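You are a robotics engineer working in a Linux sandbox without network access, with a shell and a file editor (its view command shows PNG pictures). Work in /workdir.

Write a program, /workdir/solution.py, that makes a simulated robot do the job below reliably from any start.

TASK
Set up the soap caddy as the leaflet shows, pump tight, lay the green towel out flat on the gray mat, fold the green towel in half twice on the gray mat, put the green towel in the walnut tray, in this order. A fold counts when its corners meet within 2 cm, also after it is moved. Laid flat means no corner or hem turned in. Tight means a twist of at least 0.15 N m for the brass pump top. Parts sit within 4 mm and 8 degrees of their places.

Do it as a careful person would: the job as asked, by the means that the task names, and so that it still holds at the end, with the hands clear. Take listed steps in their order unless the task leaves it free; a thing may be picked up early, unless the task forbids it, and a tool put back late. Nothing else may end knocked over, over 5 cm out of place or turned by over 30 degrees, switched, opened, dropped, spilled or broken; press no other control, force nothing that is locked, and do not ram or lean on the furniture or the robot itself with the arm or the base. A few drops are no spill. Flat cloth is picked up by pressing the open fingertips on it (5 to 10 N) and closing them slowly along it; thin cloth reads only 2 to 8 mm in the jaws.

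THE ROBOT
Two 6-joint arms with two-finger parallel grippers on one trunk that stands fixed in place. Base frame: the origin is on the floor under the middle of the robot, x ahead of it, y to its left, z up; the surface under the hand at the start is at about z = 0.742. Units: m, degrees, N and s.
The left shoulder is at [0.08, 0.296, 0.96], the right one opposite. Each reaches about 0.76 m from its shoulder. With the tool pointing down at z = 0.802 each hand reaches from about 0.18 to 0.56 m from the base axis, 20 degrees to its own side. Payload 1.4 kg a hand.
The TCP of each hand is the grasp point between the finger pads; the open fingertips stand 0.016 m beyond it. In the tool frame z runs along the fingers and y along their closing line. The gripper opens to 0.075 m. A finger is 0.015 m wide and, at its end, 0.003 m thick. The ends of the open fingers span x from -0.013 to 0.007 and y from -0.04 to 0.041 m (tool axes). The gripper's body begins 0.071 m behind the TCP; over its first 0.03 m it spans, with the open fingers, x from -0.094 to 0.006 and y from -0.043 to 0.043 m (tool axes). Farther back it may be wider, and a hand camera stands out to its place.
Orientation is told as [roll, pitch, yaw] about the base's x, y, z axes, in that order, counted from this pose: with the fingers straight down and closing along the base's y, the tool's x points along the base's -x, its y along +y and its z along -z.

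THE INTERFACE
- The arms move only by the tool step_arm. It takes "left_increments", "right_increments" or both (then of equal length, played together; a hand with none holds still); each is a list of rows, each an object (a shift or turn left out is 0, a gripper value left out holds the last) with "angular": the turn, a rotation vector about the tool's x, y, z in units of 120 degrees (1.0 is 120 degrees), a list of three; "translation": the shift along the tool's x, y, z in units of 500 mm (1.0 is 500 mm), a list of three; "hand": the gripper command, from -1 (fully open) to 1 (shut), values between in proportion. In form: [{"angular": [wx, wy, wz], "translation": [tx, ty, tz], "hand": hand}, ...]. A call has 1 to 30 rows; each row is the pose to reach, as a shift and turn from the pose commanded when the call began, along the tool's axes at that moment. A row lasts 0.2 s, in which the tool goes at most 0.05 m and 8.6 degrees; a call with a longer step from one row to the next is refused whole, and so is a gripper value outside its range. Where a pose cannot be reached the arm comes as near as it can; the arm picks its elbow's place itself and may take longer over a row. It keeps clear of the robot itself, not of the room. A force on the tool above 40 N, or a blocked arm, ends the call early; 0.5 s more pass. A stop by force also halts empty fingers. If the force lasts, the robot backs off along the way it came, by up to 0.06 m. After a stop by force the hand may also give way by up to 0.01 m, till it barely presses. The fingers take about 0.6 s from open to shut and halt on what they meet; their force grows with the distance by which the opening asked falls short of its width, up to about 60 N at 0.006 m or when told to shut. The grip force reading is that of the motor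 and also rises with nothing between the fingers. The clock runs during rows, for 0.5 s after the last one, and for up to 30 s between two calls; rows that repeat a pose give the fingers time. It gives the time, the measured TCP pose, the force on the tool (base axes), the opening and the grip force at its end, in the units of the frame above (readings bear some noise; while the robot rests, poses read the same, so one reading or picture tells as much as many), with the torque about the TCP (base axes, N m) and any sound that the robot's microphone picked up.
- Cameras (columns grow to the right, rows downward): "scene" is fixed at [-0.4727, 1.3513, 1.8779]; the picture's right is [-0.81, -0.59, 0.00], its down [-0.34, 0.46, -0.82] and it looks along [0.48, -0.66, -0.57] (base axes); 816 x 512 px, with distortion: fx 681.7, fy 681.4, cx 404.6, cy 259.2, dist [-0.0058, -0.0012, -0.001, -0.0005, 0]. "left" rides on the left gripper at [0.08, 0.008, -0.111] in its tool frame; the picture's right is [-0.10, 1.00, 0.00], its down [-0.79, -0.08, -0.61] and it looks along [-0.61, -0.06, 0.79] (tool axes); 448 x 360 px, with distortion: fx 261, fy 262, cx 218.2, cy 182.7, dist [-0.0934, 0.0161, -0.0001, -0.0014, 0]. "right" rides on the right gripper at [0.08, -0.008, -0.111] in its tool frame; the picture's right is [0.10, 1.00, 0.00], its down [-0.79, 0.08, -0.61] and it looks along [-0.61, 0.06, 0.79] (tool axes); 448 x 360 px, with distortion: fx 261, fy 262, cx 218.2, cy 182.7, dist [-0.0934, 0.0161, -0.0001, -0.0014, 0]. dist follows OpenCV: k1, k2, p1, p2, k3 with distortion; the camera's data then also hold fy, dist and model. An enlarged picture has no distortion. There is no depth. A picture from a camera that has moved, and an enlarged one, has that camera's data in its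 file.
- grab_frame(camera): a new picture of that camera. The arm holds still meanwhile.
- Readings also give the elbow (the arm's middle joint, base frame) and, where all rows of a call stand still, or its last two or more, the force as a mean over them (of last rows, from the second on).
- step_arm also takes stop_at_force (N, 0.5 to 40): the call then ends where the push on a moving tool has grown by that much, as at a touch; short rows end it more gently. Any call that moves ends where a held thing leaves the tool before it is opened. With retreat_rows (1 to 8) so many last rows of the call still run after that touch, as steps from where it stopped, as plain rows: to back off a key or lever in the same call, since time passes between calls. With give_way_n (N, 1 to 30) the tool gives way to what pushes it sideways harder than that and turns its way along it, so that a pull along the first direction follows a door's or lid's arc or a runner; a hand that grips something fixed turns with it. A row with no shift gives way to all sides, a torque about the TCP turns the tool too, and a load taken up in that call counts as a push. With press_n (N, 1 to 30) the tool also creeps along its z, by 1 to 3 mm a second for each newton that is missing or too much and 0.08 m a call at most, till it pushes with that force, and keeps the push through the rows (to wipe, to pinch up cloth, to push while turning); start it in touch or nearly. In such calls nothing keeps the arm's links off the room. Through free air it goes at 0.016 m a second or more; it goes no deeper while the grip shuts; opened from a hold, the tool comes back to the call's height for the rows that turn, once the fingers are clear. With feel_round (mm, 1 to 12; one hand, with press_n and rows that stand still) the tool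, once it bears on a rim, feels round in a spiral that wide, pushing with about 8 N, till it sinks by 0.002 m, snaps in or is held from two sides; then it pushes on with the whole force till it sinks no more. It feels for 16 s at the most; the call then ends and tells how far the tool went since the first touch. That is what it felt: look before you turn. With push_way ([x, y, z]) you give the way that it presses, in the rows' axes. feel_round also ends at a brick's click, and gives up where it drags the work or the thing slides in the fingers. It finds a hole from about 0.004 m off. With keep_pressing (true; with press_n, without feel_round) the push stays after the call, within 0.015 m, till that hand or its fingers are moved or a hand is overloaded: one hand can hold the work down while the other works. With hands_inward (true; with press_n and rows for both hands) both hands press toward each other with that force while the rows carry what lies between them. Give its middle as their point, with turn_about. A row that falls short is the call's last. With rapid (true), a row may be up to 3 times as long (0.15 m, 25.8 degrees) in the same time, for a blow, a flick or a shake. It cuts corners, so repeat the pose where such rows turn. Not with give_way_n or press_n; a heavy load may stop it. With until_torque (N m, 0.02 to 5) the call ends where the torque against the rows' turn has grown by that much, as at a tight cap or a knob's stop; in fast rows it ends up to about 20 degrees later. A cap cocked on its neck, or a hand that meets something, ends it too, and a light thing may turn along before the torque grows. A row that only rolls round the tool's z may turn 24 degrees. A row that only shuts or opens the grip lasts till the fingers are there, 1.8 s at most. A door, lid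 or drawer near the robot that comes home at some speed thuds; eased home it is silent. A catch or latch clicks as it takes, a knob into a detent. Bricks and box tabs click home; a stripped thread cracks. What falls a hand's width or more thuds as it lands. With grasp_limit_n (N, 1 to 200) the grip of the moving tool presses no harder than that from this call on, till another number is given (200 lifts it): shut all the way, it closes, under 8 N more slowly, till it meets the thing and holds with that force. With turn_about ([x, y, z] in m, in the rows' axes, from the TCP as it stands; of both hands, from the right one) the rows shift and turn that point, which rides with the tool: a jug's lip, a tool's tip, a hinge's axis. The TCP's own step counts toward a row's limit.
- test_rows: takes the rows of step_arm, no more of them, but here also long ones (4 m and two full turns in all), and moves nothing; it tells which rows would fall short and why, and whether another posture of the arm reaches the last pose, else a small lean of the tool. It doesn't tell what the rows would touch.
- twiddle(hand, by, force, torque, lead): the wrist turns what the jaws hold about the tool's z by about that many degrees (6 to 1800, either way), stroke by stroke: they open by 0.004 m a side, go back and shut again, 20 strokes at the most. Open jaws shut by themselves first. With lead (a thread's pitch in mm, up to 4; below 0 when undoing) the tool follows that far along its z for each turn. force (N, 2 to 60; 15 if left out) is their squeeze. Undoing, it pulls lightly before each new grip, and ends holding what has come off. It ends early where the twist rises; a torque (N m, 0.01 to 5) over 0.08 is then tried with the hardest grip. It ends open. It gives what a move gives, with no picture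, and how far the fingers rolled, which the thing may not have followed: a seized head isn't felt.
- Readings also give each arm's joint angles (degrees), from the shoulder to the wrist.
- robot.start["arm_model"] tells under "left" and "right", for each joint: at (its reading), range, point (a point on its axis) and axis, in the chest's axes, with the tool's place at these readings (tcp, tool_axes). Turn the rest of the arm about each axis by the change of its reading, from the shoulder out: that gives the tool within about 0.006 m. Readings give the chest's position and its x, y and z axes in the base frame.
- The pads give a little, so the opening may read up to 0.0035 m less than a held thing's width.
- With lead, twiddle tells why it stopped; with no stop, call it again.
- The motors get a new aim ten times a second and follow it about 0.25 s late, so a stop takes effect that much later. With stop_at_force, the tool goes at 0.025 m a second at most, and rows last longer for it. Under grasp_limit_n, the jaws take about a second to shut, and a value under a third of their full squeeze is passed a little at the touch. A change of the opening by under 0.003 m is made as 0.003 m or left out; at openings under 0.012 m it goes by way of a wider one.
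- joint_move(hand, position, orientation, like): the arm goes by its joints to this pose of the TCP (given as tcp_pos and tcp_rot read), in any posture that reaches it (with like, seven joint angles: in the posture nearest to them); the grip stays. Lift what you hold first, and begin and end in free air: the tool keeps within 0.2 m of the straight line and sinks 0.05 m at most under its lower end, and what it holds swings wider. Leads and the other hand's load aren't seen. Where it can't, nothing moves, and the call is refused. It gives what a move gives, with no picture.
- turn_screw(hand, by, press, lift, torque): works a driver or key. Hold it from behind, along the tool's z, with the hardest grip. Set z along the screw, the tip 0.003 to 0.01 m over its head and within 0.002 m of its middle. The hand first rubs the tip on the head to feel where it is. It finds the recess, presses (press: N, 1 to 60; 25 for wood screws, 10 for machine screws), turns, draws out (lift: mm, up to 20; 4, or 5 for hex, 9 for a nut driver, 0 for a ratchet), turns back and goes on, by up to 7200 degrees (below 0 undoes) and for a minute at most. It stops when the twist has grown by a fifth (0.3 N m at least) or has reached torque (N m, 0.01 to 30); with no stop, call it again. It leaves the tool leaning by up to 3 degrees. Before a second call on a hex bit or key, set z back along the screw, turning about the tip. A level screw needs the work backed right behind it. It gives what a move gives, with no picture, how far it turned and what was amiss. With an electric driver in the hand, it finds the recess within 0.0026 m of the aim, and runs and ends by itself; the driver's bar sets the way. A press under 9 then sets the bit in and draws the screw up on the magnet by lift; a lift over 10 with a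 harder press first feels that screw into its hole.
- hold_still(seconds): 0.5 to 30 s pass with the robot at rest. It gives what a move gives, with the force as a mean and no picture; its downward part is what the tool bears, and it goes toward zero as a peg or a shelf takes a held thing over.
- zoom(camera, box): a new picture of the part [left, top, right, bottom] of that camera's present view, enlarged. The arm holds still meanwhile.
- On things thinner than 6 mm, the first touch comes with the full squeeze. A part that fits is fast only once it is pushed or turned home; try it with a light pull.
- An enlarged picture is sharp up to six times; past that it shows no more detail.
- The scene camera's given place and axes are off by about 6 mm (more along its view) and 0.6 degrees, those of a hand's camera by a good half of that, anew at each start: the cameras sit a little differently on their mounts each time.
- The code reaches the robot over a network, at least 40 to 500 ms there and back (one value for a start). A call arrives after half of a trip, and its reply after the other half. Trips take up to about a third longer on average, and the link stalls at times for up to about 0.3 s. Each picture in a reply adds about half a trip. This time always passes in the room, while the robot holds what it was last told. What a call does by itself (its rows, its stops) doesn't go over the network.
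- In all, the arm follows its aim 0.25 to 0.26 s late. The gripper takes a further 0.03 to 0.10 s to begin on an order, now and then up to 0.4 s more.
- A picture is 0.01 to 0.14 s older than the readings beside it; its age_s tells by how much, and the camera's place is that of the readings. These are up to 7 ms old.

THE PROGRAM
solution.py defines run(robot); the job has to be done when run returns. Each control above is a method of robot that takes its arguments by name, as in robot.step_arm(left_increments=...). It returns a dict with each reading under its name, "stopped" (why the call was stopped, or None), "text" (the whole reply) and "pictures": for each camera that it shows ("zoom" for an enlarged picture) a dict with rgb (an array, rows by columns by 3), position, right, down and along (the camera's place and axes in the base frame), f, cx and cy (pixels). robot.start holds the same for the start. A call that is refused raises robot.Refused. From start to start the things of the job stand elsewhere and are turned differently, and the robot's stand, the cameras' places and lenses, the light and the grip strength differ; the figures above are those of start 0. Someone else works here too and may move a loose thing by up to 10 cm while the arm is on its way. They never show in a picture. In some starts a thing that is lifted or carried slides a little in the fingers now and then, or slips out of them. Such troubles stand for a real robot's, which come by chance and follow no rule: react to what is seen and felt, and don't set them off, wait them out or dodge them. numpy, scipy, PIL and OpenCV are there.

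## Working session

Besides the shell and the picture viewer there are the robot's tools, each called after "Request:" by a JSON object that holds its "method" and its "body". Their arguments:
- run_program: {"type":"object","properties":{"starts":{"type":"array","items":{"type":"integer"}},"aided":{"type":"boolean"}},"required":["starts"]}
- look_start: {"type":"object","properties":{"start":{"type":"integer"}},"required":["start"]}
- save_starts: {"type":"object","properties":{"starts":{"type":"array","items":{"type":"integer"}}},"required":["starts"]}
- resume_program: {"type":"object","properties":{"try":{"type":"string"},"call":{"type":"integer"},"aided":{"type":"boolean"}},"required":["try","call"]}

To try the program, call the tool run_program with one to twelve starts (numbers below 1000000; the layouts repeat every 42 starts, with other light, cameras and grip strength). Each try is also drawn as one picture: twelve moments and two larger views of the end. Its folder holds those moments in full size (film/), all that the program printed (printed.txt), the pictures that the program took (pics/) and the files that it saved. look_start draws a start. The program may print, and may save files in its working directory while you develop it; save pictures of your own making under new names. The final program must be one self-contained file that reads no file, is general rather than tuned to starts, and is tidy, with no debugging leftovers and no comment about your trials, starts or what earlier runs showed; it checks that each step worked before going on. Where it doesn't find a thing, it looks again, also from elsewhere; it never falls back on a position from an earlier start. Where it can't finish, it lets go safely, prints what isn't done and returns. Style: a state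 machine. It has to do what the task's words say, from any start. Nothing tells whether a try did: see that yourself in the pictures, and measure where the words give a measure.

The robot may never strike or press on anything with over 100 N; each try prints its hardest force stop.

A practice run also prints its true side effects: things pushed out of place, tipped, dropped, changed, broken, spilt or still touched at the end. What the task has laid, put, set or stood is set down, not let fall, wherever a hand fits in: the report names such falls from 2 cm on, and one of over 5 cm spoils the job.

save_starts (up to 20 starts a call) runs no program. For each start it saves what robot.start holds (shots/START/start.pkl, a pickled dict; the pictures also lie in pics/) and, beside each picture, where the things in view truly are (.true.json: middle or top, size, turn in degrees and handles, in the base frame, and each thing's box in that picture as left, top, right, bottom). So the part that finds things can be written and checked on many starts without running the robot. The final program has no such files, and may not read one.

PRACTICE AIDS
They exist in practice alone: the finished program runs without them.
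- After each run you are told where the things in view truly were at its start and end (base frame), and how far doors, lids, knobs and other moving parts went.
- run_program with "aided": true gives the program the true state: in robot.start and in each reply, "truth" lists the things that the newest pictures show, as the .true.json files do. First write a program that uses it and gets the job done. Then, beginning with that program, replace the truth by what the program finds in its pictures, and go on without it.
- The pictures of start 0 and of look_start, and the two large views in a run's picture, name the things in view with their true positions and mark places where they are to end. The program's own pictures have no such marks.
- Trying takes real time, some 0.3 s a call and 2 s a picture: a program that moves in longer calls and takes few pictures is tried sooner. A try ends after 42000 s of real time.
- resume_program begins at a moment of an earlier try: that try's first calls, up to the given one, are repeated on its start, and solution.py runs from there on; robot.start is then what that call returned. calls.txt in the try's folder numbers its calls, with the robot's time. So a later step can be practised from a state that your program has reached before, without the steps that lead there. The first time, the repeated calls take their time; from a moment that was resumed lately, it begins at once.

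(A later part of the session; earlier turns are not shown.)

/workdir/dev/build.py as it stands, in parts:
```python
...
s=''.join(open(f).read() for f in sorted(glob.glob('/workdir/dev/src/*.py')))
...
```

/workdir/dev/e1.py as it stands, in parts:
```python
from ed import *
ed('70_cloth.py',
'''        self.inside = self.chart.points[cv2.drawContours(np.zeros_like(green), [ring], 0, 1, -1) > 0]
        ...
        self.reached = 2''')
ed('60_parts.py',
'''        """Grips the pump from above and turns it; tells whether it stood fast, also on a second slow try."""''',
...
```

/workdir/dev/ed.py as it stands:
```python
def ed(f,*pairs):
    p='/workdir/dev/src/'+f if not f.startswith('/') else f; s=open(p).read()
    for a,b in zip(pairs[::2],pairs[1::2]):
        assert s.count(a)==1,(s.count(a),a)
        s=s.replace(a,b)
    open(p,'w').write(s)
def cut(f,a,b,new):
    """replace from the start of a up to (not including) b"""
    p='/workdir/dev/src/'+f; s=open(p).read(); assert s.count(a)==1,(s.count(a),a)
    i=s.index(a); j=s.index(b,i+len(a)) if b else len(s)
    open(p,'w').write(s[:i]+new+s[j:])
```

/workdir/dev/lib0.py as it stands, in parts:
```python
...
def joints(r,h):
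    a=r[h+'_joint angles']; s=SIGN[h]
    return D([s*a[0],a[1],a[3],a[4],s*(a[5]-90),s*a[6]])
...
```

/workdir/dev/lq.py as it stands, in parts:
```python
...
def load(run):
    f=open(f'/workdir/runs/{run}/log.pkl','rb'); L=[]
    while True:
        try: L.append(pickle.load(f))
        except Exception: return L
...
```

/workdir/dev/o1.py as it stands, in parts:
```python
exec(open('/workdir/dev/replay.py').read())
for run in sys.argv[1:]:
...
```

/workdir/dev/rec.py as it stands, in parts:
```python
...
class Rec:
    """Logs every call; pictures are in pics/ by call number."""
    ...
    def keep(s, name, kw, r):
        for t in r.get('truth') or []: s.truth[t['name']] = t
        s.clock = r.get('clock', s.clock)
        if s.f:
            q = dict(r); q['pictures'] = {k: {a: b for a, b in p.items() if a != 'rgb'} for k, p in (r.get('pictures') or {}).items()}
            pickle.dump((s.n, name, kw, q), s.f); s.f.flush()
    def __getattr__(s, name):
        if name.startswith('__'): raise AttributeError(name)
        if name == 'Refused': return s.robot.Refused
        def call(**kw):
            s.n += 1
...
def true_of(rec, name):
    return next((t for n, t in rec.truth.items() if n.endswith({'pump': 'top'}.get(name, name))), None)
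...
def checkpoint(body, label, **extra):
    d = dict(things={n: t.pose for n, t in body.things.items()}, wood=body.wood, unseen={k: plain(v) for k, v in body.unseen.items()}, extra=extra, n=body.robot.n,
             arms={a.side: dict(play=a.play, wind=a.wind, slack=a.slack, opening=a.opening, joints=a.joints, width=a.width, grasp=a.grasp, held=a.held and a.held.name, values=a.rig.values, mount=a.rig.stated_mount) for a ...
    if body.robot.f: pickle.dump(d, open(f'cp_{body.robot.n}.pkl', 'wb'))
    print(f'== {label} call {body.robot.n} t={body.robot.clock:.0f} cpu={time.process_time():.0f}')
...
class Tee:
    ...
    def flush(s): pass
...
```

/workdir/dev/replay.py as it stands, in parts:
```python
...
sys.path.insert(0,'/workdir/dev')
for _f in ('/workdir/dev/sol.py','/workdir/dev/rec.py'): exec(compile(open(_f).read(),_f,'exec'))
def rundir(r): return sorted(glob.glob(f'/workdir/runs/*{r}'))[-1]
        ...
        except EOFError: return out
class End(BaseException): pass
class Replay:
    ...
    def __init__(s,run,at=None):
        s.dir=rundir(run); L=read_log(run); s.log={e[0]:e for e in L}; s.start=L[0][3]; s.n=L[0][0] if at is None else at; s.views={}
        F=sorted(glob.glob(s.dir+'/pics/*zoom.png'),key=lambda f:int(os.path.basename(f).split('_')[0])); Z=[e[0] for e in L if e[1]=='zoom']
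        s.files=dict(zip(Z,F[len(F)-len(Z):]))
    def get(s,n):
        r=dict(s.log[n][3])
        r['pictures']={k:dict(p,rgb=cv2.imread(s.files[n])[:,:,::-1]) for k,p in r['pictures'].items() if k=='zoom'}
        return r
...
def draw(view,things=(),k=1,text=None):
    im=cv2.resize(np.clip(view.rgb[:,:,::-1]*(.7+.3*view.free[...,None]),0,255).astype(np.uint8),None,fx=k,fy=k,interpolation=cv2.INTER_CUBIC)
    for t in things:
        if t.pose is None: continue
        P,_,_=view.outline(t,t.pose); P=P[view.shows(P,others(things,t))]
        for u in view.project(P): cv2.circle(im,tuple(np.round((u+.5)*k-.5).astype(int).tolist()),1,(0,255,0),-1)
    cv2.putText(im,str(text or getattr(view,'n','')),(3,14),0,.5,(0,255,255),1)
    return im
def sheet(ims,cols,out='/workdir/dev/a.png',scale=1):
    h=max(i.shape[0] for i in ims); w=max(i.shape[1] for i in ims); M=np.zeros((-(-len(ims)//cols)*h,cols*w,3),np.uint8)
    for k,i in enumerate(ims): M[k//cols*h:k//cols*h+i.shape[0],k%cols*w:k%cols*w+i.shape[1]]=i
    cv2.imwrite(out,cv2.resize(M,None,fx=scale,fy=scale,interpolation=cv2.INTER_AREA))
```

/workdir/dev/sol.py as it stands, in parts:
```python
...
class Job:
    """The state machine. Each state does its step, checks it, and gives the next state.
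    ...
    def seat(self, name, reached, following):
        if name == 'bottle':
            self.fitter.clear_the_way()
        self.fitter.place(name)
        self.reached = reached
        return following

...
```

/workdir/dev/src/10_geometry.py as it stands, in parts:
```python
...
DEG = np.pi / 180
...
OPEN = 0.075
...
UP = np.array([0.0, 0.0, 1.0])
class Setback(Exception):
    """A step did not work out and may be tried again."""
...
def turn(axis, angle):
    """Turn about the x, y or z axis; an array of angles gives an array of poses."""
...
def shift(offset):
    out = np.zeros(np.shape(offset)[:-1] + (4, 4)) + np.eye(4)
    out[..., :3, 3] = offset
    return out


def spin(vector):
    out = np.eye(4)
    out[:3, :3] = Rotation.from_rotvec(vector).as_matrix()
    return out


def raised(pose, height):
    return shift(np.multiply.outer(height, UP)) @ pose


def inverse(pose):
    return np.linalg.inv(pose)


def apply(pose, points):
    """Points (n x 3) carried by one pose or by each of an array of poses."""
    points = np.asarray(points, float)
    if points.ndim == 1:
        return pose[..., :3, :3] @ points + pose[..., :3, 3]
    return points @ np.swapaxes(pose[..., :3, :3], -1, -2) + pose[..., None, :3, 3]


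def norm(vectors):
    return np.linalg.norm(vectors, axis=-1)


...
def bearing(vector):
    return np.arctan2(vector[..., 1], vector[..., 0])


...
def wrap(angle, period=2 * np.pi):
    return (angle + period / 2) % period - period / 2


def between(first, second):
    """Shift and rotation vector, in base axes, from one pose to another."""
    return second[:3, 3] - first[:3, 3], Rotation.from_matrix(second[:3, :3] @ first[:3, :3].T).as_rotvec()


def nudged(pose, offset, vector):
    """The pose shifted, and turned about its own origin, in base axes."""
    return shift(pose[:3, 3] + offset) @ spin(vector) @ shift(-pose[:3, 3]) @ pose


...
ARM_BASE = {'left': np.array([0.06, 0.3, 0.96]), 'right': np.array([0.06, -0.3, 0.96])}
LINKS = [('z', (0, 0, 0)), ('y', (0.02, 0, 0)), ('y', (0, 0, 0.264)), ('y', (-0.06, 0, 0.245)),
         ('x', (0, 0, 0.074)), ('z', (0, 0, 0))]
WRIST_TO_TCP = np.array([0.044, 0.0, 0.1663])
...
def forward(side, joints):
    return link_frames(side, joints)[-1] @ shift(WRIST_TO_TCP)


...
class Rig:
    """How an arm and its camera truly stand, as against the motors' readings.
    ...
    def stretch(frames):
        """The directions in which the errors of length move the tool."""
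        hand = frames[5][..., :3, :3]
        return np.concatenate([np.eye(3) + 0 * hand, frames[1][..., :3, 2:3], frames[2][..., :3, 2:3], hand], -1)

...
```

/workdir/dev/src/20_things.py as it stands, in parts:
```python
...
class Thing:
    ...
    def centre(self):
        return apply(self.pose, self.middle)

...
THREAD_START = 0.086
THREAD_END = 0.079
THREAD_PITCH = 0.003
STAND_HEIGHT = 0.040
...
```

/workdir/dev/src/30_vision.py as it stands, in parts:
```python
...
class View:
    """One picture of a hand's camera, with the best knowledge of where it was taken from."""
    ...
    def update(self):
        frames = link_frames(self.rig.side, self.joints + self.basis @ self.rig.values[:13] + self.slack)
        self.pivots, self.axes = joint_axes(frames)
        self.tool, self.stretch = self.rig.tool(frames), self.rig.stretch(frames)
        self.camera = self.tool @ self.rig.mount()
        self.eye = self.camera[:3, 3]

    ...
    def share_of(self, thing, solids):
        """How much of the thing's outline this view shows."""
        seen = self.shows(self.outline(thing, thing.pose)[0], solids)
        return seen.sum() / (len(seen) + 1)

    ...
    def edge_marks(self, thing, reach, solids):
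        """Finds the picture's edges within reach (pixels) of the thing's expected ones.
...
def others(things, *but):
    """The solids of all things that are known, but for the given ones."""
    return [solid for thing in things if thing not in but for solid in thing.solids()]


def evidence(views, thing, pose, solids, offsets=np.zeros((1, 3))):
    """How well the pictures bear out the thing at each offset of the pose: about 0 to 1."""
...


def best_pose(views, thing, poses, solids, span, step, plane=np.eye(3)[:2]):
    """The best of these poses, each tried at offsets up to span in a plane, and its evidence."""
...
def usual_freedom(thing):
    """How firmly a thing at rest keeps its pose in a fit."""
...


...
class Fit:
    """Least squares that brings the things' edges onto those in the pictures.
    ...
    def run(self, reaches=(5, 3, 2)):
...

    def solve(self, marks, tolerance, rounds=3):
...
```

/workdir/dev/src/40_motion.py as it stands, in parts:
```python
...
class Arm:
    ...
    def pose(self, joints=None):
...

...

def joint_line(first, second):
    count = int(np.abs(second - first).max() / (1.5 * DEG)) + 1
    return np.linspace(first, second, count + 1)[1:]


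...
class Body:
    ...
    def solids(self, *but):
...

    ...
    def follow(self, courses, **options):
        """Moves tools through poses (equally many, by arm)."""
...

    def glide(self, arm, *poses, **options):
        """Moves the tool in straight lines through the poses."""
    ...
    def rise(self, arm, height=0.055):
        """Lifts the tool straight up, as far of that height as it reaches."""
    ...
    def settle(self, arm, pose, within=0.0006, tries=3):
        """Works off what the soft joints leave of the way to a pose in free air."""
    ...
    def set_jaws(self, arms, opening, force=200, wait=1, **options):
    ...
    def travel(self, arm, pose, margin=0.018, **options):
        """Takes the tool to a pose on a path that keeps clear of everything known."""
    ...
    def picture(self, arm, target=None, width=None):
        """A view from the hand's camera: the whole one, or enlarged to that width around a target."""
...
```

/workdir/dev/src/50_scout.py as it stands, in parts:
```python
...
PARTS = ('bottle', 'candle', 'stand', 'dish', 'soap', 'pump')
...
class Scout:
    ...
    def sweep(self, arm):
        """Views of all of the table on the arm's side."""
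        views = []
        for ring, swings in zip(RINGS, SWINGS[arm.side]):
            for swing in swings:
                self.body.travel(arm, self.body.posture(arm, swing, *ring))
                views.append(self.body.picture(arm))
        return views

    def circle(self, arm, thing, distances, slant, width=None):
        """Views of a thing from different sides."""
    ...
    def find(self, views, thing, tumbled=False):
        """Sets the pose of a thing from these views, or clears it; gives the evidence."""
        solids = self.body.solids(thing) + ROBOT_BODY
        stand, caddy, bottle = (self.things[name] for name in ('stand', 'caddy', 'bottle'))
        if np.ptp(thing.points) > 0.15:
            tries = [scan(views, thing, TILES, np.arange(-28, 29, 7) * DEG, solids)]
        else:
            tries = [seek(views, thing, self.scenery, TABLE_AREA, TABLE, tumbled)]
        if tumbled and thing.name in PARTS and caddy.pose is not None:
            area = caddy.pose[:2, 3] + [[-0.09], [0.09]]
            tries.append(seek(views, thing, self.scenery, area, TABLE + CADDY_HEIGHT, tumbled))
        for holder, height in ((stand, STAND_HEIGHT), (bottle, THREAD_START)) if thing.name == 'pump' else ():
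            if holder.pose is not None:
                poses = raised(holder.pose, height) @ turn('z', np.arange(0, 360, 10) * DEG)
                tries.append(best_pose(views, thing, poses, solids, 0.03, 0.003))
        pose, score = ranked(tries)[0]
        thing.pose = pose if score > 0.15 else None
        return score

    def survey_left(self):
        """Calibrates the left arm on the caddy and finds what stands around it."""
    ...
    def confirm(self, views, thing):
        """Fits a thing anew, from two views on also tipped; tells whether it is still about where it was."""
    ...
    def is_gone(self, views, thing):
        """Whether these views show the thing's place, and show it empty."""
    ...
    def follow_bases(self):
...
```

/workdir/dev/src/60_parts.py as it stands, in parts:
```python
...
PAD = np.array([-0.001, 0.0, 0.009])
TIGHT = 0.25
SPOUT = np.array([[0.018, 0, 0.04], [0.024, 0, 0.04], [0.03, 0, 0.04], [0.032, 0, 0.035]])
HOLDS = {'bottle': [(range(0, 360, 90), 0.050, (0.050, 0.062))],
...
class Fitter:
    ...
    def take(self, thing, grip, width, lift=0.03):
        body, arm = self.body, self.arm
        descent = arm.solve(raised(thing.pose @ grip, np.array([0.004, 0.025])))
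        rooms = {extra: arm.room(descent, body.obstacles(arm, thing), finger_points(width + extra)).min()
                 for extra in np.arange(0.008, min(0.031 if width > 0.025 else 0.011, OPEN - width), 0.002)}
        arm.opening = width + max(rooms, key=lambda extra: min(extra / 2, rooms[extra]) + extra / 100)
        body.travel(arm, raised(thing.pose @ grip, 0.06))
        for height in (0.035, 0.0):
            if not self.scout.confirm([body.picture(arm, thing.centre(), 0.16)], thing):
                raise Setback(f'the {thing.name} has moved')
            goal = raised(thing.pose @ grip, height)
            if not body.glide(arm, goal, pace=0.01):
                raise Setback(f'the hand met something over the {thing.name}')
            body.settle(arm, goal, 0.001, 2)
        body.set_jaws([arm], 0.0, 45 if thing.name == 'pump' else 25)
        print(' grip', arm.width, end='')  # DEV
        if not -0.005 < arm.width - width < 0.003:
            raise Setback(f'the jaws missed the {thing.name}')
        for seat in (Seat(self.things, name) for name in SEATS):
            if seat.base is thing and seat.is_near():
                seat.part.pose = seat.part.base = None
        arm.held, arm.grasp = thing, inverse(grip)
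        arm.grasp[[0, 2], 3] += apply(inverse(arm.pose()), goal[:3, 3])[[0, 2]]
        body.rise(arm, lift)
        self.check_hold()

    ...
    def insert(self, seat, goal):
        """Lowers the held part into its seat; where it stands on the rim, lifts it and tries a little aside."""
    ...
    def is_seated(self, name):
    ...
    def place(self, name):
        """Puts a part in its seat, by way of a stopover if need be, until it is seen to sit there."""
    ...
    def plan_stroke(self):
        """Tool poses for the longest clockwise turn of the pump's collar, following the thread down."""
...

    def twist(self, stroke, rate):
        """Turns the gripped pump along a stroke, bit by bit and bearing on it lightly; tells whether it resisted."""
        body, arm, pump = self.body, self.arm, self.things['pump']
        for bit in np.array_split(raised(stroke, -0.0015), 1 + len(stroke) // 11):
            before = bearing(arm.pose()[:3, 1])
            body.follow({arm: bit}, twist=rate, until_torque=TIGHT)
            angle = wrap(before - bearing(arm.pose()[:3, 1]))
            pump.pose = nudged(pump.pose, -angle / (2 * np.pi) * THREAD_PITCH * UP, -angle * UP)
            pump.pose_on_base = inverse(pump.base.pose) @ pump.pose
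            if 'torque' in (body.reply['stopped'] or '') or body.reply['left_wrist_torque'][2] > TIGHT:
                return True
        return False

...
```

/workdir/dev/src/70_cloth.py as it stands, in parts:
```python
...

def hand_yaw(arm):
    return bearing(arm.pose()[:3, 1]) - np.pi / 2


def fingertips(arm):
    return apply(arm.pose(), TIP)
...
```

```bash
cd /workdir/dev; cat > /tmp/e.py <<'EOF'
import sys; sys.path.insert(0,'/workdir/dev')
from ed import *
ed('/workdir/dev/rec.py',
"""            pickle.dump((s.n, name, kw, q), s.f); s.f.flush()
""","""            pickle.dump((s.n, name, kw, q), s.f); s.f.flush()
            if name == 'zoom':
                with open('ims.pkl', 'ab') as f:
                    pickle.dump((s.n, cv2.imencode('.jpg', np.asarray(r['pictures']['zoom']['rgb'], np.uint8)[:, :, ::-1], [cv2.IMWRITE_JPEG_QUALITY, 96, cv2.IMWRITE_JPEG_SAMPLING_FACTOR, cv2.IMWRITE_JPEG_SAMPLING_FACTOR_444])[1]), f)
""")
ed('/workdir/dev/replay.py',
"""        F=sorted(glob.glob(s.dir+'/pics/*zoom.png'),key=lambda f:int(os.path.basename(f).split('_')[0])); Z=[e[0] for e in L if e[1]=='zoom']
        s.files=dict(zip(Z,F[len(F)-len(Z):]))
""","""        s.ims=read_ims(run)
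""",
"rgb=cv2.imread(s.files[n])[:,:,::-1]","rgb=cv2.imdecode(s.ims[n],1)[:,:,::-1]",
"class End(","""def read_ims(run):
    out={}; f=open(rundir(run)+'/ims.pkl','rb')
    while True:
        try: n,b=pickle.load(f); out[n]=b
        except Exception: return out
class End(""")
cut('60_parts.py',"    def twist(self, stroke, rate):",None,'''    def twist(self, stroke):
        """Turns the gripped pump along a stroke, in bits that shorten as it resists; tells whether it is tight."""
        body, arm, pump = self.body, self.arm, self.things['pump']
        torque = IDLE_TORQUE
        while len(stroke):
            bit, stroke = np.split(stroke, [int(np.clip(2 + (TIGHT - torque) / 0.028, 2, 9))])
            before = hand_yaw(arm)
            ran = body.follow({arm: bit}, twist=6 * DEG, until_torque=0.25)
            angle, torque = wrap(before - hand_yaw(arm)), body.reply['left_wrist_torque'][2]
            pump.pose = nudged(pump.pose, -angle / (2 * np.pi) * THREAD_PITCH * UP, -angle * UP)
            pump.pose_on_base = inverse(pump.base.pose) @ pump.pose
            if torque > TIGHT or not ran:
                return torque > TIGHT or 'torque' in (body.reply['stopped'] or '')
        return False

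    def poise_over_pump(self):
        """Brings the open hand over the pump; tells whether it shows in its place."""
        body, arm, pump = self.body, self.arm, self.things['pump']
        arm.opening = 0.046
        body.travel(arm, raised(self.plan_stroke()[0], 0.048))
        return self.scout.confirm([body.picture(arm, pump.centre(), 0.14)], pump)

    def stroke(self, squeeze):
        """Grips the pump from above and turns it, bearing on it lightly; tells whether it is tight."""
        body, arm, stroke = self.body, self.arm, self.plan_stroke()
        body.travel(arm, raised(stroke[0], 0.048), margin=0.005)
        body.glide(arm, stroke[0], pace=0.012)
        body.settle(arm, stroke[0], 0.001)
        body.set_jaws([arm], 0.0, squeeze)
        tight = self.twist(raised(stroke, -0.0015))
        body.set_jaws([arm], OPEN)
        body.rise(arm)
        return tight

    def tighten(self):
        """Screws the pump down until it resists with the tight torque; tells whether it then sits low and straight."""
        for count in range(14):
            in_place = self.poise_over_pump()
            tight = in_place and self.stroke(38 if count < 9 else 48)
            if tight or not in_place or count % 7 == 6:
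                if not self.is_seated('pump'):
                    return False
                print('height', self.things['pump'].pose_on_base[2, 3])  # DEV
                if tight and self.things['pump'].pose_on_base[2, 3] < THREAD_END + 0.003:
                    return True
        raise Setback('the pump is not tight')


''')
ed('60_parts.py',"TIGHT = 0.25\n","IDLE_TORQUE, TIGHT = 0.1, 0.295\n",
"""                seat.part.pose = seat.part.base = None
""","""                seat.part.base, seat.part.pose_on_base = thing, inverse(thing.pose) @ seat.part.pose
                seat.part.pose = None
""",
"""            if not self.scout.confirm([body.picture(arm, thing.centre(), 0.16)], thing):
                raise""","""            views = [body.picture(arm, thing.centre(), 0.16)]
            if not self.scout.confirm(views, thing) and self.scout.is_gone(views, thing):
                raise""")
ed('70_cloth.py','''def hand_yaw(arm):
    return bearing(arm.pose()[:3, 1]) - np.pi / 2


''','')
ed('40_motion.py',"def joint_line(",'''def hand_yaw(arm):
    return bearing(arm.pose()[:3, 1]) - np.pi / 2


def joint_line(''')
ed('50_scout.py',
"""        for holder, height in ((stand, STAND_HEIGHT), (bottle, THREAD_START)) if thing.name == 'pump' else ():
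            if holder.pose is not None:
                poses = raised(holder.pose, height) @ turn""","""        holders = (stand, STAND_HEIGHT), (bottle, THREAD_START), (bottle, THREAD_END)
        for holder, height in holders if thing.name == 'pump' else ():
            if holder.pose is not None:
                poses = holder.pose @ shift(height * UP) @ turn""",
"""        views = []
        for _ in range(4):
            if thing.pose is None:""","""        views = []
        self.follow_bases()
        for _ in range(4):
            if thing.pose is None:""")
EOF
python /tmp/e.py; grep -n "pics/" *.py | grep -v "^sol\|^o[0-9]\|^tv\|^cal" | cut -c1-120; cat > t_cal.py <<'EOF'
def main(rec):
    j=Job(rec); j.scout.survey_left(); checkpoint(j.body,'survey'); b=j.body
    for n in PARTS:
        t=b.things[n]; v=j.scout.circle(b.left,t,(.21,.21),20*DEG,.14); p=t.pose
        for w in v: q,s=best_pose([w],t,[p],b.solids(t),.015,.001); print('All done',n,w.n,round(s,2),between(p,q)[0][:2]*1e3,(w.joints/DEG).round())
EOF
sh mk.sh t_cal.py
```

```text
col.py:9:    mat=[t for c in ('scene','left','right') for t in json.load(open(f'shots/{s}/pics/000_{c}.true.json'))['thi
col.py:19:        for t in json.load(open(f'shots/{s}/pics/000_{c}.true.json'))['things']:
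rec.py:6:    """Logs every call; pictures are in pics/ by call number."""
sheet.py:17:        for t in json.load(open(f'shots/{s}/pics/000_{c}.true.json'))['things']:
table.py:7:        for t in json.load(open(f'shots/{s}/pics/000_{c}.true.json'))['things']:
```

Request:
{"method": "run_program", "body": {"starts": [2], "aided": true}}

```text
start 2: the program ran to its end; ended at 104 s after 59 calls; force stops 0; side effects: none; picture: runs/055_start2/film.png
truly, at the start (base frame, m): square soap bottle middle [0.558, 0.449, 0.785], turned -113.0 degrees; votive candle middle [0.386, 0.5, 0.765], turned 49.0 degrees; soap dish middle [0.296, 0.512, 0.749], turned -178.0 degrees; guest soap middle [0.265, 0.345, 0.751], turned 9.0 degrees; brass pump top middle [0.537, 0.58, 0.755], turned -14.0 degrees; green towel middle [0.565, -0.304, 0.76], its own corners [[0.577, -0.208, 0.743], [0.514, -0.298, 0.743], [0.47, -0.414, 0.761], [0.648, -0.229, 0.743]], 36% lying open; gray mat top [0.405, 0.055, 0.742], turned -90.0 degrees; walnut tray top [0.352, -0.334, 0.746], turned -107.0 degrees; pump stand middle [0.474, 0.529, 0.76], turned -98.0 degrees; marble soap caddy middle [0.4, 0.36, 0.751], turned -90.0 degrees; walnut tray middle [0.352, -0.334, 0.751], turned -107.0 degrees
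truly, at the end (base frame, m): square soap bottle middle [0.558, 0.449, 0.785], turned -113.0 degrees; votive candle middle [0.386, 0.5, 0.765], turned 49.0 degrees; soap dish middle [0.296, 0.512, 0.749], turned -178.0 degrees; guest soap middle [0.265, 0.345, 0.751], turned 9.0 degrees; brass pump top middle [0.537, 0.58, 0.755], turned -14.0 degrees; green towel middle [0.565, -0.304, 0.76], its own corners [[0.577, -0.208, 0.743], [0.514, -0.298, 0.743], [0.47, -0.414, 0.761], [0.648, -0.229, 0.743]], 36% lying open; gray mat top [0.405, 0.055, 0.742], turned -90.0 degrees; walnut tray top [0.352, -0.334, 0.746], turned -107.0 degrees; pump stand middle [0.474, 0.529, 0.76], turned -98.0 degrees; walnut tray middle [0.352, -0.334, 0.751], turned -107.0 degrees; marble soap caddy middle [0.4, 0.36, 0.751], turned -90.0 degrees
All done bottle 37 0.44 [15.  4.] [ 13.  53.  51.  72.   4. 105.]
All done bottle 39 0.5 [9. 5.] [ -8.  54.  71.  57. -40. 104.]
All done candle 41 0.69 [8. 2.] [  9.  51.  76.  72. -23.  77.]
All done candle 43 0.8 [5. 0.] [38. 48. 69. 70. 15. 56.]
All done stand 45 0.6 [10.  3.] [26. 47. 66. 57.  3. 57.]
All done stand 47 0.66 [3. 3.] [ 29.  39.  80.  44. -12. -43.]
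All done dish 49 0.66 [-1.  0.] [ 48.  44.  81.  67.  -8. -56.]
All done dish 51 0.64 [-3.  1.] [ 73.  55.  80.  67.  28. -15.]
All done soap 53 0.61 [-1.  0.] [ 53.  33. 119.  52.  20. -30.]
All done soap 55 0.48 [-1. -1.] [ 16.  16. 123.  52. -11. -75.]
All done pump 57 0.57 [0. 0.] [  37.   32.   99.   21.   -4. -112.]
All done pump 59 0.61 [0. 1.] [ 56.  53.  76.  40.  34. -95.]
```

```bash
cd /workdir/dev; export OMP_NUM_THREADS=1; cat > c4.py <<'EOF'
from replay import *
rp=Replay(sys.argv[1]); rec=Rec(rp); j=Job(rec); j.scout.survey_left(); b=j.body
T=[t for t in b.things.values() if t.pose is not None]
print((b.left.rig.values*1e3).round())
for n,v in rp.views.items():
    print(n,(v.joints/DEG).round(),(v.slack*1e3).round(),{t.name:round(float(evidence([v],t,t.pose,b.solids(t))[0]),2) for t in T if v.share_of(t,b.solids(t))>.4})
sheet([draw(v,T) for v in rp.views.values()],6,scale=.6)
EOF
python c4.py 055_start2
```

```text
[ -1.   4.  -6. 126.  19. -20.  -3.  -1.   5.   1.  -2.   0.  -0.  -0.  -1.   3.  -2.   2.   4.  25.   4.  -4.   1.   1.   1.  -0.   1.]
3 [-41.  -6. 110.  76.   1.  -1.] [ 2.  1.  2.  2.  2. -1.] {'mat': 0.71, 'caddy': 0.75, 'soap': 0.46}
5 [ 16.  -6. 110.  75.  -0.   2.] [-0. -0. -1. -3. -2. -1.] {'caddy': 0.8, 'dish': 0.7, 'soap': 0.54}
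7 [ 70.  -7. 111.  76.  -0.  -1.] [ 2. -2. -2. -1.  2.  0.] {'caddy': 0.75, 'candle': 0.54, 'dish': 0.59, 'soap': 0.56, 'stand': 0.45}
9 [56.  7. 83. 78.  1. -0.] [ 1. -2. -2.  1.  4. -2.] {'caddy': 0.81, 'bottle': 0.44, 'candle': 0.52, 'dish': 0.74, 'stand': 0.5}
11 [19.  5. 85. 78. -1. -0.] [-0. -1. -1.  0.  0.  0.] {'caddy': 0.85, 'bottle': 0.39, 'candle': 0.52, 'dish': 0.72, 'stand': 0.36}
13 [-20.   7.  83.  78.   1.   0.] [-0.  4.  3.  0. -4. -1.] {'mat': 0.78, 'caddy': 0.84, 'bottle': 0.49, 'leaflet': 0.64}
15 [-25.   2.  80.  69.  -0.  -0.] [-3.  3.  3.  3. -2.  3.] {'leaflet': 0.59}
17 [ 4.  3. 79. 68.  1.  1.] [-2. -2. -0.  1. -1.  3.] {'bottle': 0.53, 'stand': 0.47, 'pump': 0.38, 'leaflet': 0.56}
19 [36.  3. 78. 69. -0. -0.] [-2. -1. -1. -2.  2.  1.] {'bottle': 0.48, 'stand': 0.51, 'pump': 0.28}
21 [30. 22. 96. 57. 20.  0.] [ 1. -1. -1.  2. -4. -0.] {'caddy': 0.87, 'bottle': 0.46, 'candle': 0.63, 'dish': 0.57}
23 [ 12.  24.  81.  74.  -4. -78.] [ 0.  1.  0. -2. -1. -2.] {'caddy': 0.85, 'bottle': 0.43, 'candle': 0.52, 'soap': 0.34, 'stand': 0.51}
25 [ 43.  35.  87.  72.  29. -99.] [ 0. -2. -1.  1.  0. -1.] {'caddy': 0.85, 'bottle': 0.62, 'dish': 0.57, 'stand': 0.61}
27 [-17.  18. 102.  61. -34. -92.] [ 1.  3.  2. -0.  1. -2.] {'caddy': 0.78, 'bottle': 0.25, 'candle': 0.52, 'dish': 0.58, 'soap': 0.34, 'stand': 0.41, 'pump': 0.21}
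29 [  6.  -2. 125.  34. -10. -22.] [ 0.  3.  1. -2. -2.  4.] {'caddy': 0.84, 'bottle': 0.38, 'candle': 0.6, 'dish': 0.7, 'stand': 0.25}
31 [ 42.  26.  90.  71.  34. 105.] [ 0. -1. -1. -0.  0. -0.] {'mat': 0.74, 'caddy': 0.72, 'bottle': 0.39, 'soap': 0.45, 'stand': 0.6, 'leaflet': 0.52}
33 [ 58.   3. 126.  49.  45.  88.] [-1. -2.  0.  4.  2.  1.] {'mat': 0.74, 'caddy': 0.67, 'bottle': 0.34, 'candle': 0.68, 'soap': 0.46, 'stand': 0.55, 'pump': 0.44, 'leaflet': 0.49}
35 [ 33.  32.  75.  80.  24. 109.] [ 1.  1. -1. -2.  0. -2.] {'mat': 0.73, 'caddy': 0.76, 'bottle': 0.54, 'soap': 0.42}
```

```bash
cd /workdir/dev; export OMP_NUM_THREADS=1; cat > c5.py <<'EOF'
from replay import *
rp=Replay(sys.argv[1]); rec=Rec(rp); j=Job(rec); j.scout.survey_left(); b=j.body
T=[t for t in b.things.values() if t.pose is not None]
for n in PARTS:
    t=b.things[n]; v=j.scout.circle(b.left,t,(.21,.21),20*DEG,.14)
V=rp.views
sheet([draw(V[n],T) for n in (31,33,35,37,39,45)],3,scale=1)
print((b.left.rig.values*1e3).round())
for n in (35,37,39,45,49):
    p=rp.log[n][3]['pictures']['zoom']; print(n,rp.log[n][2],p['f'],p['cx'],p['cy'],p.get('age_s'),rp.log[n-1][3]['left_joint angles'],(V[n].joints/DEG))
for k in range(2):
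    Fit(list(V.values()),{t:usual_freedom(t) for t in T},(),j.scout.scenery,[b.left.rig]).run((40,30,20,10,6,3,2) if k else (10,6,3,2))
    print((b.left.rig.values*1e3).round())
    print({n:(int(norm(v.slack)*1e3),round(float(np.mean([evidence([v],t,t.pose,b.solids(t))[0] for t in T if v.share_of(t,b.solids(t))>.4] or [0])),2)) for n,v in V.items()})
EOF
python c5.py 055_start2
```

```text
[ -1.   4.  -6. 126.  19. -20.  -3.  -1.   5.   1.  -2.   0.  -0.  -0.  -1.   3.  -2.   2.   4.  25.   4.  -4.   1.   1.   1.  -0.   1.]
35 {'camera': 'left', 'box': [0, 0, 448, 360]} 232.1 216.3 181.9 0.036 [-33.0, 32.4, 0.0, 75.0, 79.8, 66.1, -109.0] [ 33.   32.4  75.   79.8  23.9 109.1]
37 {'camera': 'left', 'box': [121, 0, 338, 174]} 502.6 199.0 374.9 0.027 [-13.1, 52.7, 0.0, 50.9, 71.6, 85.9, -104.7] [ 13.   52.7  50.9  71.6   4.2 104.7]
39 {'camera': 'left', 'box': [113, 0, 330, 174]} 504.1 216.0 375.0 0.031 [7.6, 54.0, 0.0, 71.2, 56.7, 130.0, -103.9] [ -7.7  54.   71.2  56.7 -40.  103.9]
45 {'camera': 'left', 'box': [118, 2, 331, 174]} 510.2 209.4 375.2 0.033 [-26.3, 46.9, 0.0, 66.4, 57.1, 86.7, -56.8] [26.3 46.9 66.3 57.1  3.4 56.8]
49 {'camera': 'left', 'box': [121, 3, 334, 175]} 510.0 203.1 373.2 0.034 [-47.9, 44.0, 0.0, 81.2, 67.2, 98.0, 56.5] [ 48.   44.   81.2  67.2  -8.  -56.5]
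[ -1.   1. -11. 123.  20. -19.  -1.   3.   5.   2.  -3.   1.  -0.  -1.  -1.   3.  -2.   3.   4.  25.   4.  -3.  -0.   1.   1.  -0.   1.]
{3: (3, 0.64), 5: (3, 0.68), 7: (3, 0.58), 9: (5, 0.6), 11: (2, 0.57), 13: (6, 0.69), 15: (7, 0.59), 17: (5, 0.48), 19: (3, 0.43), 21: (5, 0.63), 23: (3, 0.53), 25: (3, 0.67), 27: (3, 0.44), 29: (5, 0.56), 31: (2, 0.57), 33: (4, 0.56), 35: (3, 0.61), 37: (4, 0.02), 39: (5, 0.03), 41: (4, 0.42), 43: (9, 0.48), 45: (3, 0.04), 47: (5, 0.47), 49: (3, 0.68), 51: (7, 0.66), 53: (3, 0.64), 55: (7, 0.5), 57: (3, 0.68), 59: (3, 0.64)}
[  1.  -2. -12. 121.  20. -23.   4.   4.   7.   1.  -3.   1.   0.  -0.  -1.   3.  -1.   1.   4.  27.   5.   3.  -6.   2.   1.  -1.   1.]
{3: (3, 0.65), 5: (1, 0.58), 7: (5, 0.58), 9: (3, 0.6), 11: (1, 0.57), 13: (6, 0.69), 15: (5, 0.59), 17: (5, 0.49), 19: (3, 0.43), 21: (6, 0.63), 23: (3, 0.53), 25: (3, 0.66), 27: (3, 0.43), 29: (6, 0.55), 31: (7, 0.57), 33: (4, 0.54), 35: (10, 0.61), 37: (24, 0.23), 39: (15, 0.54), 41: (9, 0.68), 43: (7, 0.77), 45: (7, 0.63), 47: (2, 0.66), 49: (6, 0.68), 51: (8, 0.65), 53: (3, 0.64), 55: (4, 0.51), 57: (5, 0.69), 59: (5, 0.64)}
```

View /workdir/dev/a.png

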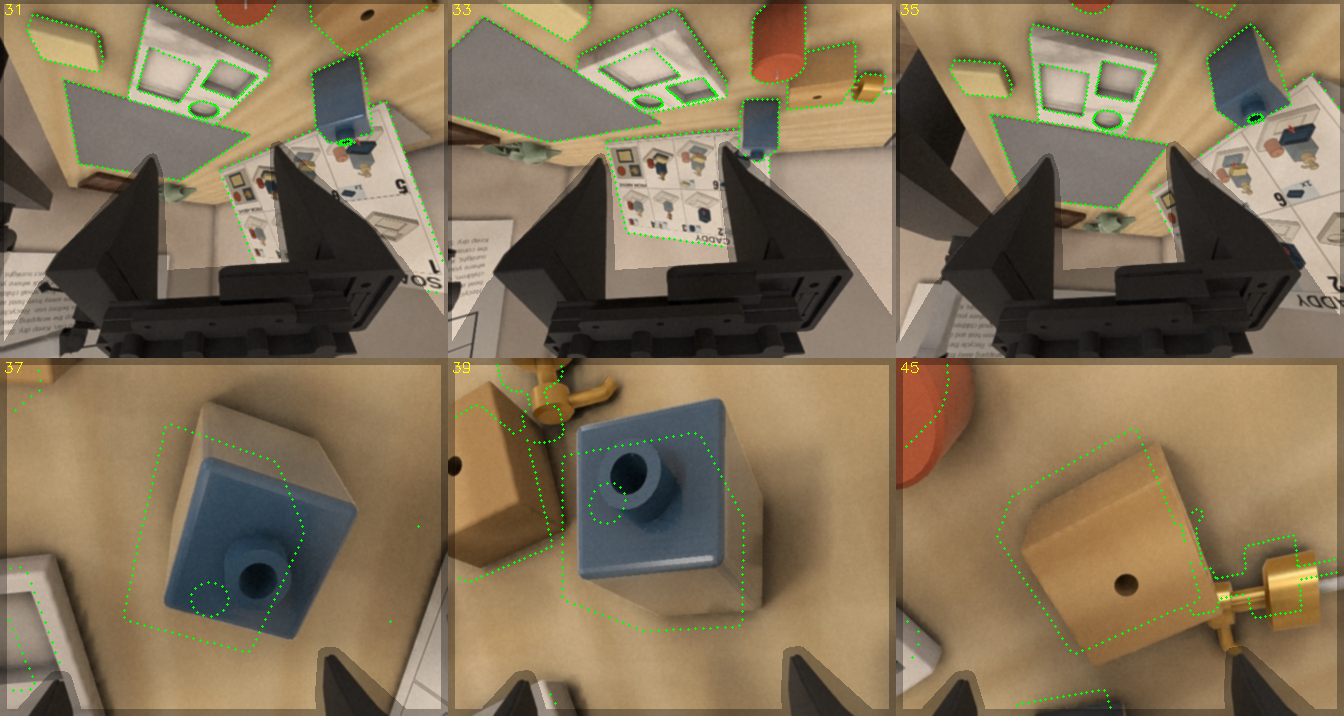

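```bash
cd /workdir/dev; export OMP_NUM_THREADS=1; cat > c6.py <<'EOF'
from replay import *
rp=Replay(sys.argv[1]); rec=Rec(rp); j=Job(rec); j.scout.survey_left(); b=j.body
T=[t for t in b.things.values() if t.pose is not None]
V=rp.views; rig=b.left.rig
for n in ('mat','caddy','bottle','candle','dish','soap','stand'):
    t=b.things[n]; g=true_of(rec,n); c=np.array(g.get('centre',g.get('top'))); print(n,(c-t.centre())*1e3, wrap(bearing(t.pose[:3,0])/DEG-g['yaw'],90))
    t.pose=shift((c-t.centre())*[1,1,0])@t.pose
View.SLACK=np.full(6,.05)
for n in PARTS:
    t=b.things[n]
    for w in j.scout.circle(b.left,t,(.21,.21),20*DEG,.14):
        q,s=best_pose([w],t,[t.pose],b.solids(t),.02,.001)
        J=np.vstack([np.cross(w.axes,w.eye-w.pivots).T,w.axes.T]); w.slack=np.linalg.solve(J,np.r_[-between(t.pose,q)[0],0,0,0]); w.update()
F=[t for t in T if t.name not in('leaflet',)]
out=[]
for n,v in V.items():
    Fit([v],{},F,j.scout.scenery).run((10,6,4,3,2))
    st=forward('left',v.joints); d,r=between(st,v.tool)
    ev=np.mean([evidence([v],t,t.pose,b.solids(t))[0] for t in F if v.share_of(t,b.solids(t))>.4] or [0])
    R=turn('z',-v.joints[0])[:3,:3]
    print(n,(v.joints/DEG).round(),'tcp',(st[:3,3]*1e3).round(),'d',d*1e3,'rad',R@d*1e3,'rot',(R@r*1e3).round(),round(ev,2))
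    out.append((n,v.joints,v.tool,v.camera,ev))
pickle.dump(out,open('c6.pkl','wb'))
EOF
python c6.py 055_start2 | tr -s ' '
```

```text
mat [ 3.5 -0.5 1. ] -0.4133220948201597
caddy [ 1. -1.5 0. ] -0.3531450195682737
bottle [-0.2 -0.5 -0.1] -0.5389116677586685
candle [ 0.2 -2.3 0.2] 40.71168990838228
dish [ 0.4 -3. 0.1] -0.044699103246159666
soap [ 1.3 -2.1 -0. ] -0.4340189391478475
stand [-0.7 -0.9 0.1] -0.23362552281520266
3 [-41. -6. 110. 76. 1. -1.] tcp [208. 166. 981.] d [ 4.2 16.7 1.7] rad [-7.8 15.4 1.7] rot [-18. 127. 31.] 0.63
5 [ 16. -6. 110. 75. -0. 2.] tcp [256. 358. 980.] d [ 1.7 -10.5 1.5] rad [ -1.2 -10.6 1.5] rot [-15. 110. 24.] 0.57
7 [ 70. -7. 111. 76. -0. -1.] tcp [128. 483. 979.] d [ 20.4 -26.4 3.7] rad [-17.8 -28.2 3.7] rot [-24. 114. 25.] 0.58
9 [56. 7. 83. 78. 1. -0.] tcp [ 234. 548. 1041.] d [ 13.1 -26.4 0.1] rad [-14.3 -25.7 0.1] rot [-24. 121. 31.] 0.6
11 [19. 5. 85. 78. -1. -0.] tcp [ 337. 398. 1041.] d [ -1.6 -11.5 -2.3] rad [ -5.2 -10.4 -2.3] rot [-23. 114. 25.] 0.56
13 [-20. 7. 83. 78. 1. 0.] tcp [ 346. 197. 1038.] d [-2.9 8.4 -5.4] rad [-5.6 6.9 -5.4] rot [-15. 124. 26.] 0.7
15 [-25. 2. 80. 69. -0. -0.] tcp [ 369. 154. 1089.] d [ 0.2 11.2 -15.3] rad [ -4.6 10.2 -15.3] rot [-22. 131. 8.] 0.0
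17 [ 4. 3. 79. 68. 1. 1.] tcp [ 411. 326. 1087.] d [ -4.5 -5.7 -11.7] rad [ -4.9 -5.3 -11.7] rot [-24. 119. 7.] 0.45
19 [36. 3. 78. 69. -0. -0.] tcp [ 344. 504. 1094.] d [ 5.5 -20.7 -11.5] rad [ -7.6 -20. -11.5] rot [-24. 119. 7.] 0.42
21 [30. 22. 96. 57. 20. 0.] tcp [380. 422. 907.] d [ 4.9 -13. 3.1] rad [ -2.3 -13.7 3.1] rot [-20. 125. 27.] 0.63
23 [ 12. 24. 81. 74. -4. -78.] tcp [432. 347. 953.] d [ 1.3 -6.2 -1.1] rad [ 0. -6.4 -1.1] rot [-14. 113. 30.] 0.53
25 [ 43. 35. 87. 72. 29. -99.] tcp [411. 465. 903.] d [ 13.8 -13.7 5.7] rad [ 0.8 -19.4 5.7] rot [-16. 119. 28.] 0.66
27 [-17. 18. 102. 61. -34. -92.] tcp [403. 259. 905.] d [ 1.1 7.7 -4.6] rad [-1.2 7.7 -4.6] rot [-16. 110. 28.] 0.44
29 [ 6. -2. 125. 34. -10. -22.] tcp [362. 343. 901.] d [ -0.9 -4.9 -10.2] rad [ -1.4 -4.8 -10.2] rot [-26. 122. 11.] 0.56
31 [ 42. 26. 90. 71. 34. 105.] tcp [367. 503. 906.] d [ 9. -18.3 2.2] rad [ -5.7 -19.5 2.2] rot [-18. 124. 24.] 0.57
33 [ 58. 3. 126. 49. 45. 88.] tcp [275. 478. 892.] d [ 15. -24.1 -0.9] rad [-12.3 -25.6 -0.9] rot [-22. 132. 19.] 0.55
35 [ 33. 32. 75. 80. 24. 109.] tcp [409. 492. 924.] d [ 3.8 -14. 0.7] rad [ -4.5 -13.8 0.7] rot [-16. 121. 33.] 0.61
37 [ 13. 53. 51. 72. 4. 105.] tcp [554. 445. 880.] d [-16.7 -11. -8.8] rad [-18.7 -7. -8.8] rot [-23. 130. 20.] 0.58
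39 [ -8. 54. 71. 57. -40. 104.] tcp [548. 375. 849.] d [-3.4 2.7 -8. ] rad [-3.7 2.3 -8. ] rot [-13. 122. 21.] 0.52
41 [ 9. 51. 76. 72. -23. 77.] tcp [421. 465. 832.] d [-3.8 -6.8 2.5] rad [-4.8 -6.1 2.5] rot [-12. 116. 28.] 0.66
43 [38. 48. 69. 70. 15. 56.] tcp [390. 543. 842.] d [ 3.3 -19.7 4.1] rad [ -9.4 -17.6 4.1] rot [-12. 123. 28.] 0.78
45 [26. 47. 66. 57. 3. 57.] tcp [477. 537. 856.] d [ -7.3 -16.4 -6.1] rad [-13.8 -11.4 -6.1] rot [-20. 125. 29.] 0.54
47 [ 29. 39. 80. 44. -12. -43.] tcp [470. 533. 855.] d [ 0.1 -18.3 -8.2] rad [ -8.8 -16. -8.2] rot [-18. 106. 7.] 0.66
49 [ 48. 44. 81. 67. -8. -56.] tcp [312. 560. 824.] d [ 14.5 -19.1 8.6] rad [ -4.4 -23.5 8.6] rot [-38. 125. 23.] 0.71
51 [ 73. 55. 80. 67. 28. -15.] tcp [241. 594. 799.] d [ 24.5 -13.6 21. ] rad [ -6. -27.3 21. ] rot [ -8. 137. 17.] 0.7
53 [ 53. 33. 119. 52. 20. -30.] tcp [246. 420. 804.] d [ 20.1 -14.7 13. ] rad [ 0.4 -24.9 13. ] rot [ -5. 119. 30.] 0.64
55 [ 16. 16. 123. 52. -11. -75.] tcp [293. 358. 829.] d [ 4.2 -5.5 3. ] rad [ 2.4 -6.4 3. ] rot [-27. 111. 31.] 0.5
57 [ 37. 32. 99. 21. -4. -112.] tcp [486. 587. 860.] d [ 8.4 -20.7 -12.4] rad [ -5.8 -21.6 -12.4] rot [12. 88. 7.] 0.58
59 [ 56. 53. 76. 40. 34. -95.] tcp [446. 638. 824.] d [ 15.1 -16.5 -1.6] rad [ -5.1 -21.8 -1.6] rot [-37. 107. 20.] 0.55
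```

```bash
cd /workdir/dev; export OMP_NUM_THREADS=1; cat >> c6.py <<'EOF'
M=[]
for n,v in V.items():
    P,U,O=[],[],[]
    for t in F:
        p,u,o,_=v.edge_marks(t,2,others(j.scout.scenery,t))
        if len(p)>5: P.append(apply(t.pose,p));U.append(u);O.append(o)
    if P: M.append(dict(n=n,q=v.joints,basis=v.basis,P=np.vstack(P),U=np.vstack(U),O=np.vstack(O),f=v.focal,m=v.middle,cam=v.camera))
pickle.dump((M,rig.stated_mount,rig.values),open('c6.pkl','wb'))
EOF
python c6.py 055_start2 >/dev/null; cat > c7.py <<'EOF'
from replay import *
from scipy.optimize import least_squares
M,mount,val=pickle.load(open('c6.pkl','rb'))
# information matrix of each view's camera pose
for m in M:
    loc=apply(inverse(m['cam']),m['P']); o=m['O']
    pull=np.hstack([o,-(o*loc[:,:2]).sum(-1,keepdims=True)/loc[:,2:]])*m['f']/loc[:,2:]
    J=np.hstack([pull,np.cross(loc,pull)]); C=np.linalg.inv(J.T@J/9)+np.diag([.0007]*3+[.002]*3)**2
    m['W']=np.linalg.cholesky(np.linalg.inv(C)).T; m['c']=loc.mean(0)
Q=np.array([m['q'] for m in M]); B=np.array([m['basis'] for m in M]); CAM=np.array([m['cam'] for m in M]); W=np.array([m['W'] for m in M])
groups={'rig':Rig.SPREAD,'twist':np.full(18,.03),'len':np.full(18,.01),'gain':np.full(6,.05),'harm':np.full(12,.03),'harm2':np.full(12,.03),'harm3':np.full(12,.03)}
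def model(p):
    v=p['rig']; q=Q+B@v[:13]
    if 'gain' in p: q=q+p['gain']*(Q-Q.mean(0))
    for k,h in enumerate(('harm','harm2','harm3')):
        if h in p: q=q+p[h][:6]*np.sin((k+1)*Q)+p[h][6:]*np.cos((k+1)*Q)
    f=shift(ARM_BASE['left']); fr=[]
    for k,(a,o) in enumerate(LINKS):
        f=f@shift(np.array(o)+(p['len'][3*k:3*k+3] if 'len' in p else 0))
        if 'twist' in p: f=f@spin(p['twist'][3*k:3*k+3])
        f=f@turn(a,q[:,k]); fr.append(f)
    return shift(Rig.stretch(fr)@v[19:])@f@shift(WRIST_TO_TCP)@mount@shift(v[13:16])@spin(v[16:19])
def res(p):
    D=inverse(CAM)@model(p); return np.hstack([D[:,:3,3],Rotation.from_matrix(D[:,:3,:3]).as_rotvec()]),D
for use in (['rig'],['rig','twist'],['rig','len'],['rig','gain'],['rig','harm'],['rig','harm2'],['rig','harm3']):
    S=np.concatenate([groups[g] for g in use]); un=lambda x:dict(zip(use,np.split(x*S,np.cumsum([len(groups[g]) for g in use])[:-1])))
    r=least_squares(lambda x:np.r_[np.einsum('nij,nj->ni',W,res(un(x))[0]).ravel(),x],np.zeros(len(S)))
    p=un(r.x); D=res(p)[1]
    print(use,round(r.cost),[int(round(norm(apply(d,m['c'])-m['c'])*1e3)) for d,m in zip(D,M)])
    for g in use: print('   ',g,(p[g]*1e3).round().astype(int).tolist())
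EOF
python c7.py
```

```text
['rig'] 306 [2, 2, 4, 3, 2, 3, 5, 3, 2, 2, 3, 3, 0, 3, 5, 3, 6, 9, 4, 4, 2, 3, 1, 4, 8, 2, 2, 4, 5]
    rig [2, -3, -11, 126, 25, -20, 5, -2, 2, -4, -2, 0, 1, -1, 1, 0, 1, 4, 4, 27, 4, -5, -6, -3, -1, -2, -1]
['rig', 'twist'] 228 [1, 2, 4, 1, 2, 3, 1, 3, 1, 2, 3, 2, 1, 2, 4, 5, 6, 8, 2, 3, 3, 3, 2, 3, 6, 1, 1, 4, 2]
    rig [-1, 2, -3, 118, 12, -10, 1, -2, 2, -5, -2, 0, 0, -1, 1, 0, -1, 2, 2, 26, 1, -4, -6, -1, -1, -2, 0]
    twist [14, -1, -11, -13, 18, 23, 1, -23, -11, -5, 43, 5, 4, -27, -7, 4, -3, -4]
['rig', 'len'] 268 [3, 2, 5, 4, 2, 3, 4, 2, 3, 2, 3, 2, 2, 2, 4, 5, 6, 9, 3, 3, 3, 3, 1, 4, 7, 2, 2, 5, 4]
    rig [6, 4, 4, 116, 19, -16, 1, -4, 0, -4, -2, 0, 0, -1, 1, 0, -1, 2, 2, 19, 3, -4, 0, 0, -1, -1, 0]
    len [8, 2, -2, -1, 0, -2, 2, 0, -7, -4, 0, -4, 1, 0, -3, 1, -3, -1]
['rig', 'gain'] 301 [2, 2, 4, 4, 2, 3, 6, 2, 2, 3, 3, 3, 0, 3, 4, 3, 6, 9, 4, 4, 3, 3, 1, 4, 8, 2, 1, 4, 5]
    rig [2, 2, -11, 133, 26, -20, -3, -2, 0, 6, -2, 0, 1, -1, 1, 0, 3, 4, 4, 27, 4, -8, -5, -2, -1, -2, -1]
    gain [0, 11, -4, -9, 17, -1]
['rig', 'harm'] 216 [2, 1, 3, 3, 1, 2, 6, 2, 2, 2, 2, 1, 2, 1, 2, 1, 5, 5, 2, 5, 3, 2, 2, 3, 7, 2, 2, 3, 4]
    rig [7, 3, 25, 100, 48, -18, 3, 7, 0, 4, -2, 1, -1, -1, 1, 0, 4, 3, 3, 28, 4, -8, -8, -3, -2, -1, -1]
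    harm [-2, 4, -68, 35, 11, -1, -3, -6, 1, 25, -25, -1]
['rig', 'harm2'] 205 [2, 1, 3, 3, 1, 2, 5, 2, 3, 2, 2, 1, 2, 1, 2, 1, 5, 5, 2, 5, 3, 2, 2, 3, 7, 2, 2, 3, 4]
    rig [4, -2, -4, 115, 31, -18, 2, 6, 3, 0, -2, 1, -1, -1, 1, 0, 4, 4, 3, 28, 4, -5, -8, -3, -2, -1, -1]
    harm2 [-1, 3, 2, 8, 3, -3, -1, -2, 24, -8, -8, 0]
['rig', 'harm3'] 204 [2, 1, 3, 2, 1, 3, 5, 2, 3, 2, 2, 1, 2, 1, 2, 1, 5, 5, 2, 5, 3, 1, 2, 3, 7, 2, 2, 3, 4]
    rig [3, -1, -15, 114, 27, -19, 4, 7, 5, -3, -2, 1, -1, -1, 1, 0, 3, 3, 3, 28, 4, -3, -8, -3, -2, -1, -1]
    harm3 [0, 2, 13, -5, -1, -1, -1, -2, 1, -9, -4, 2]
```

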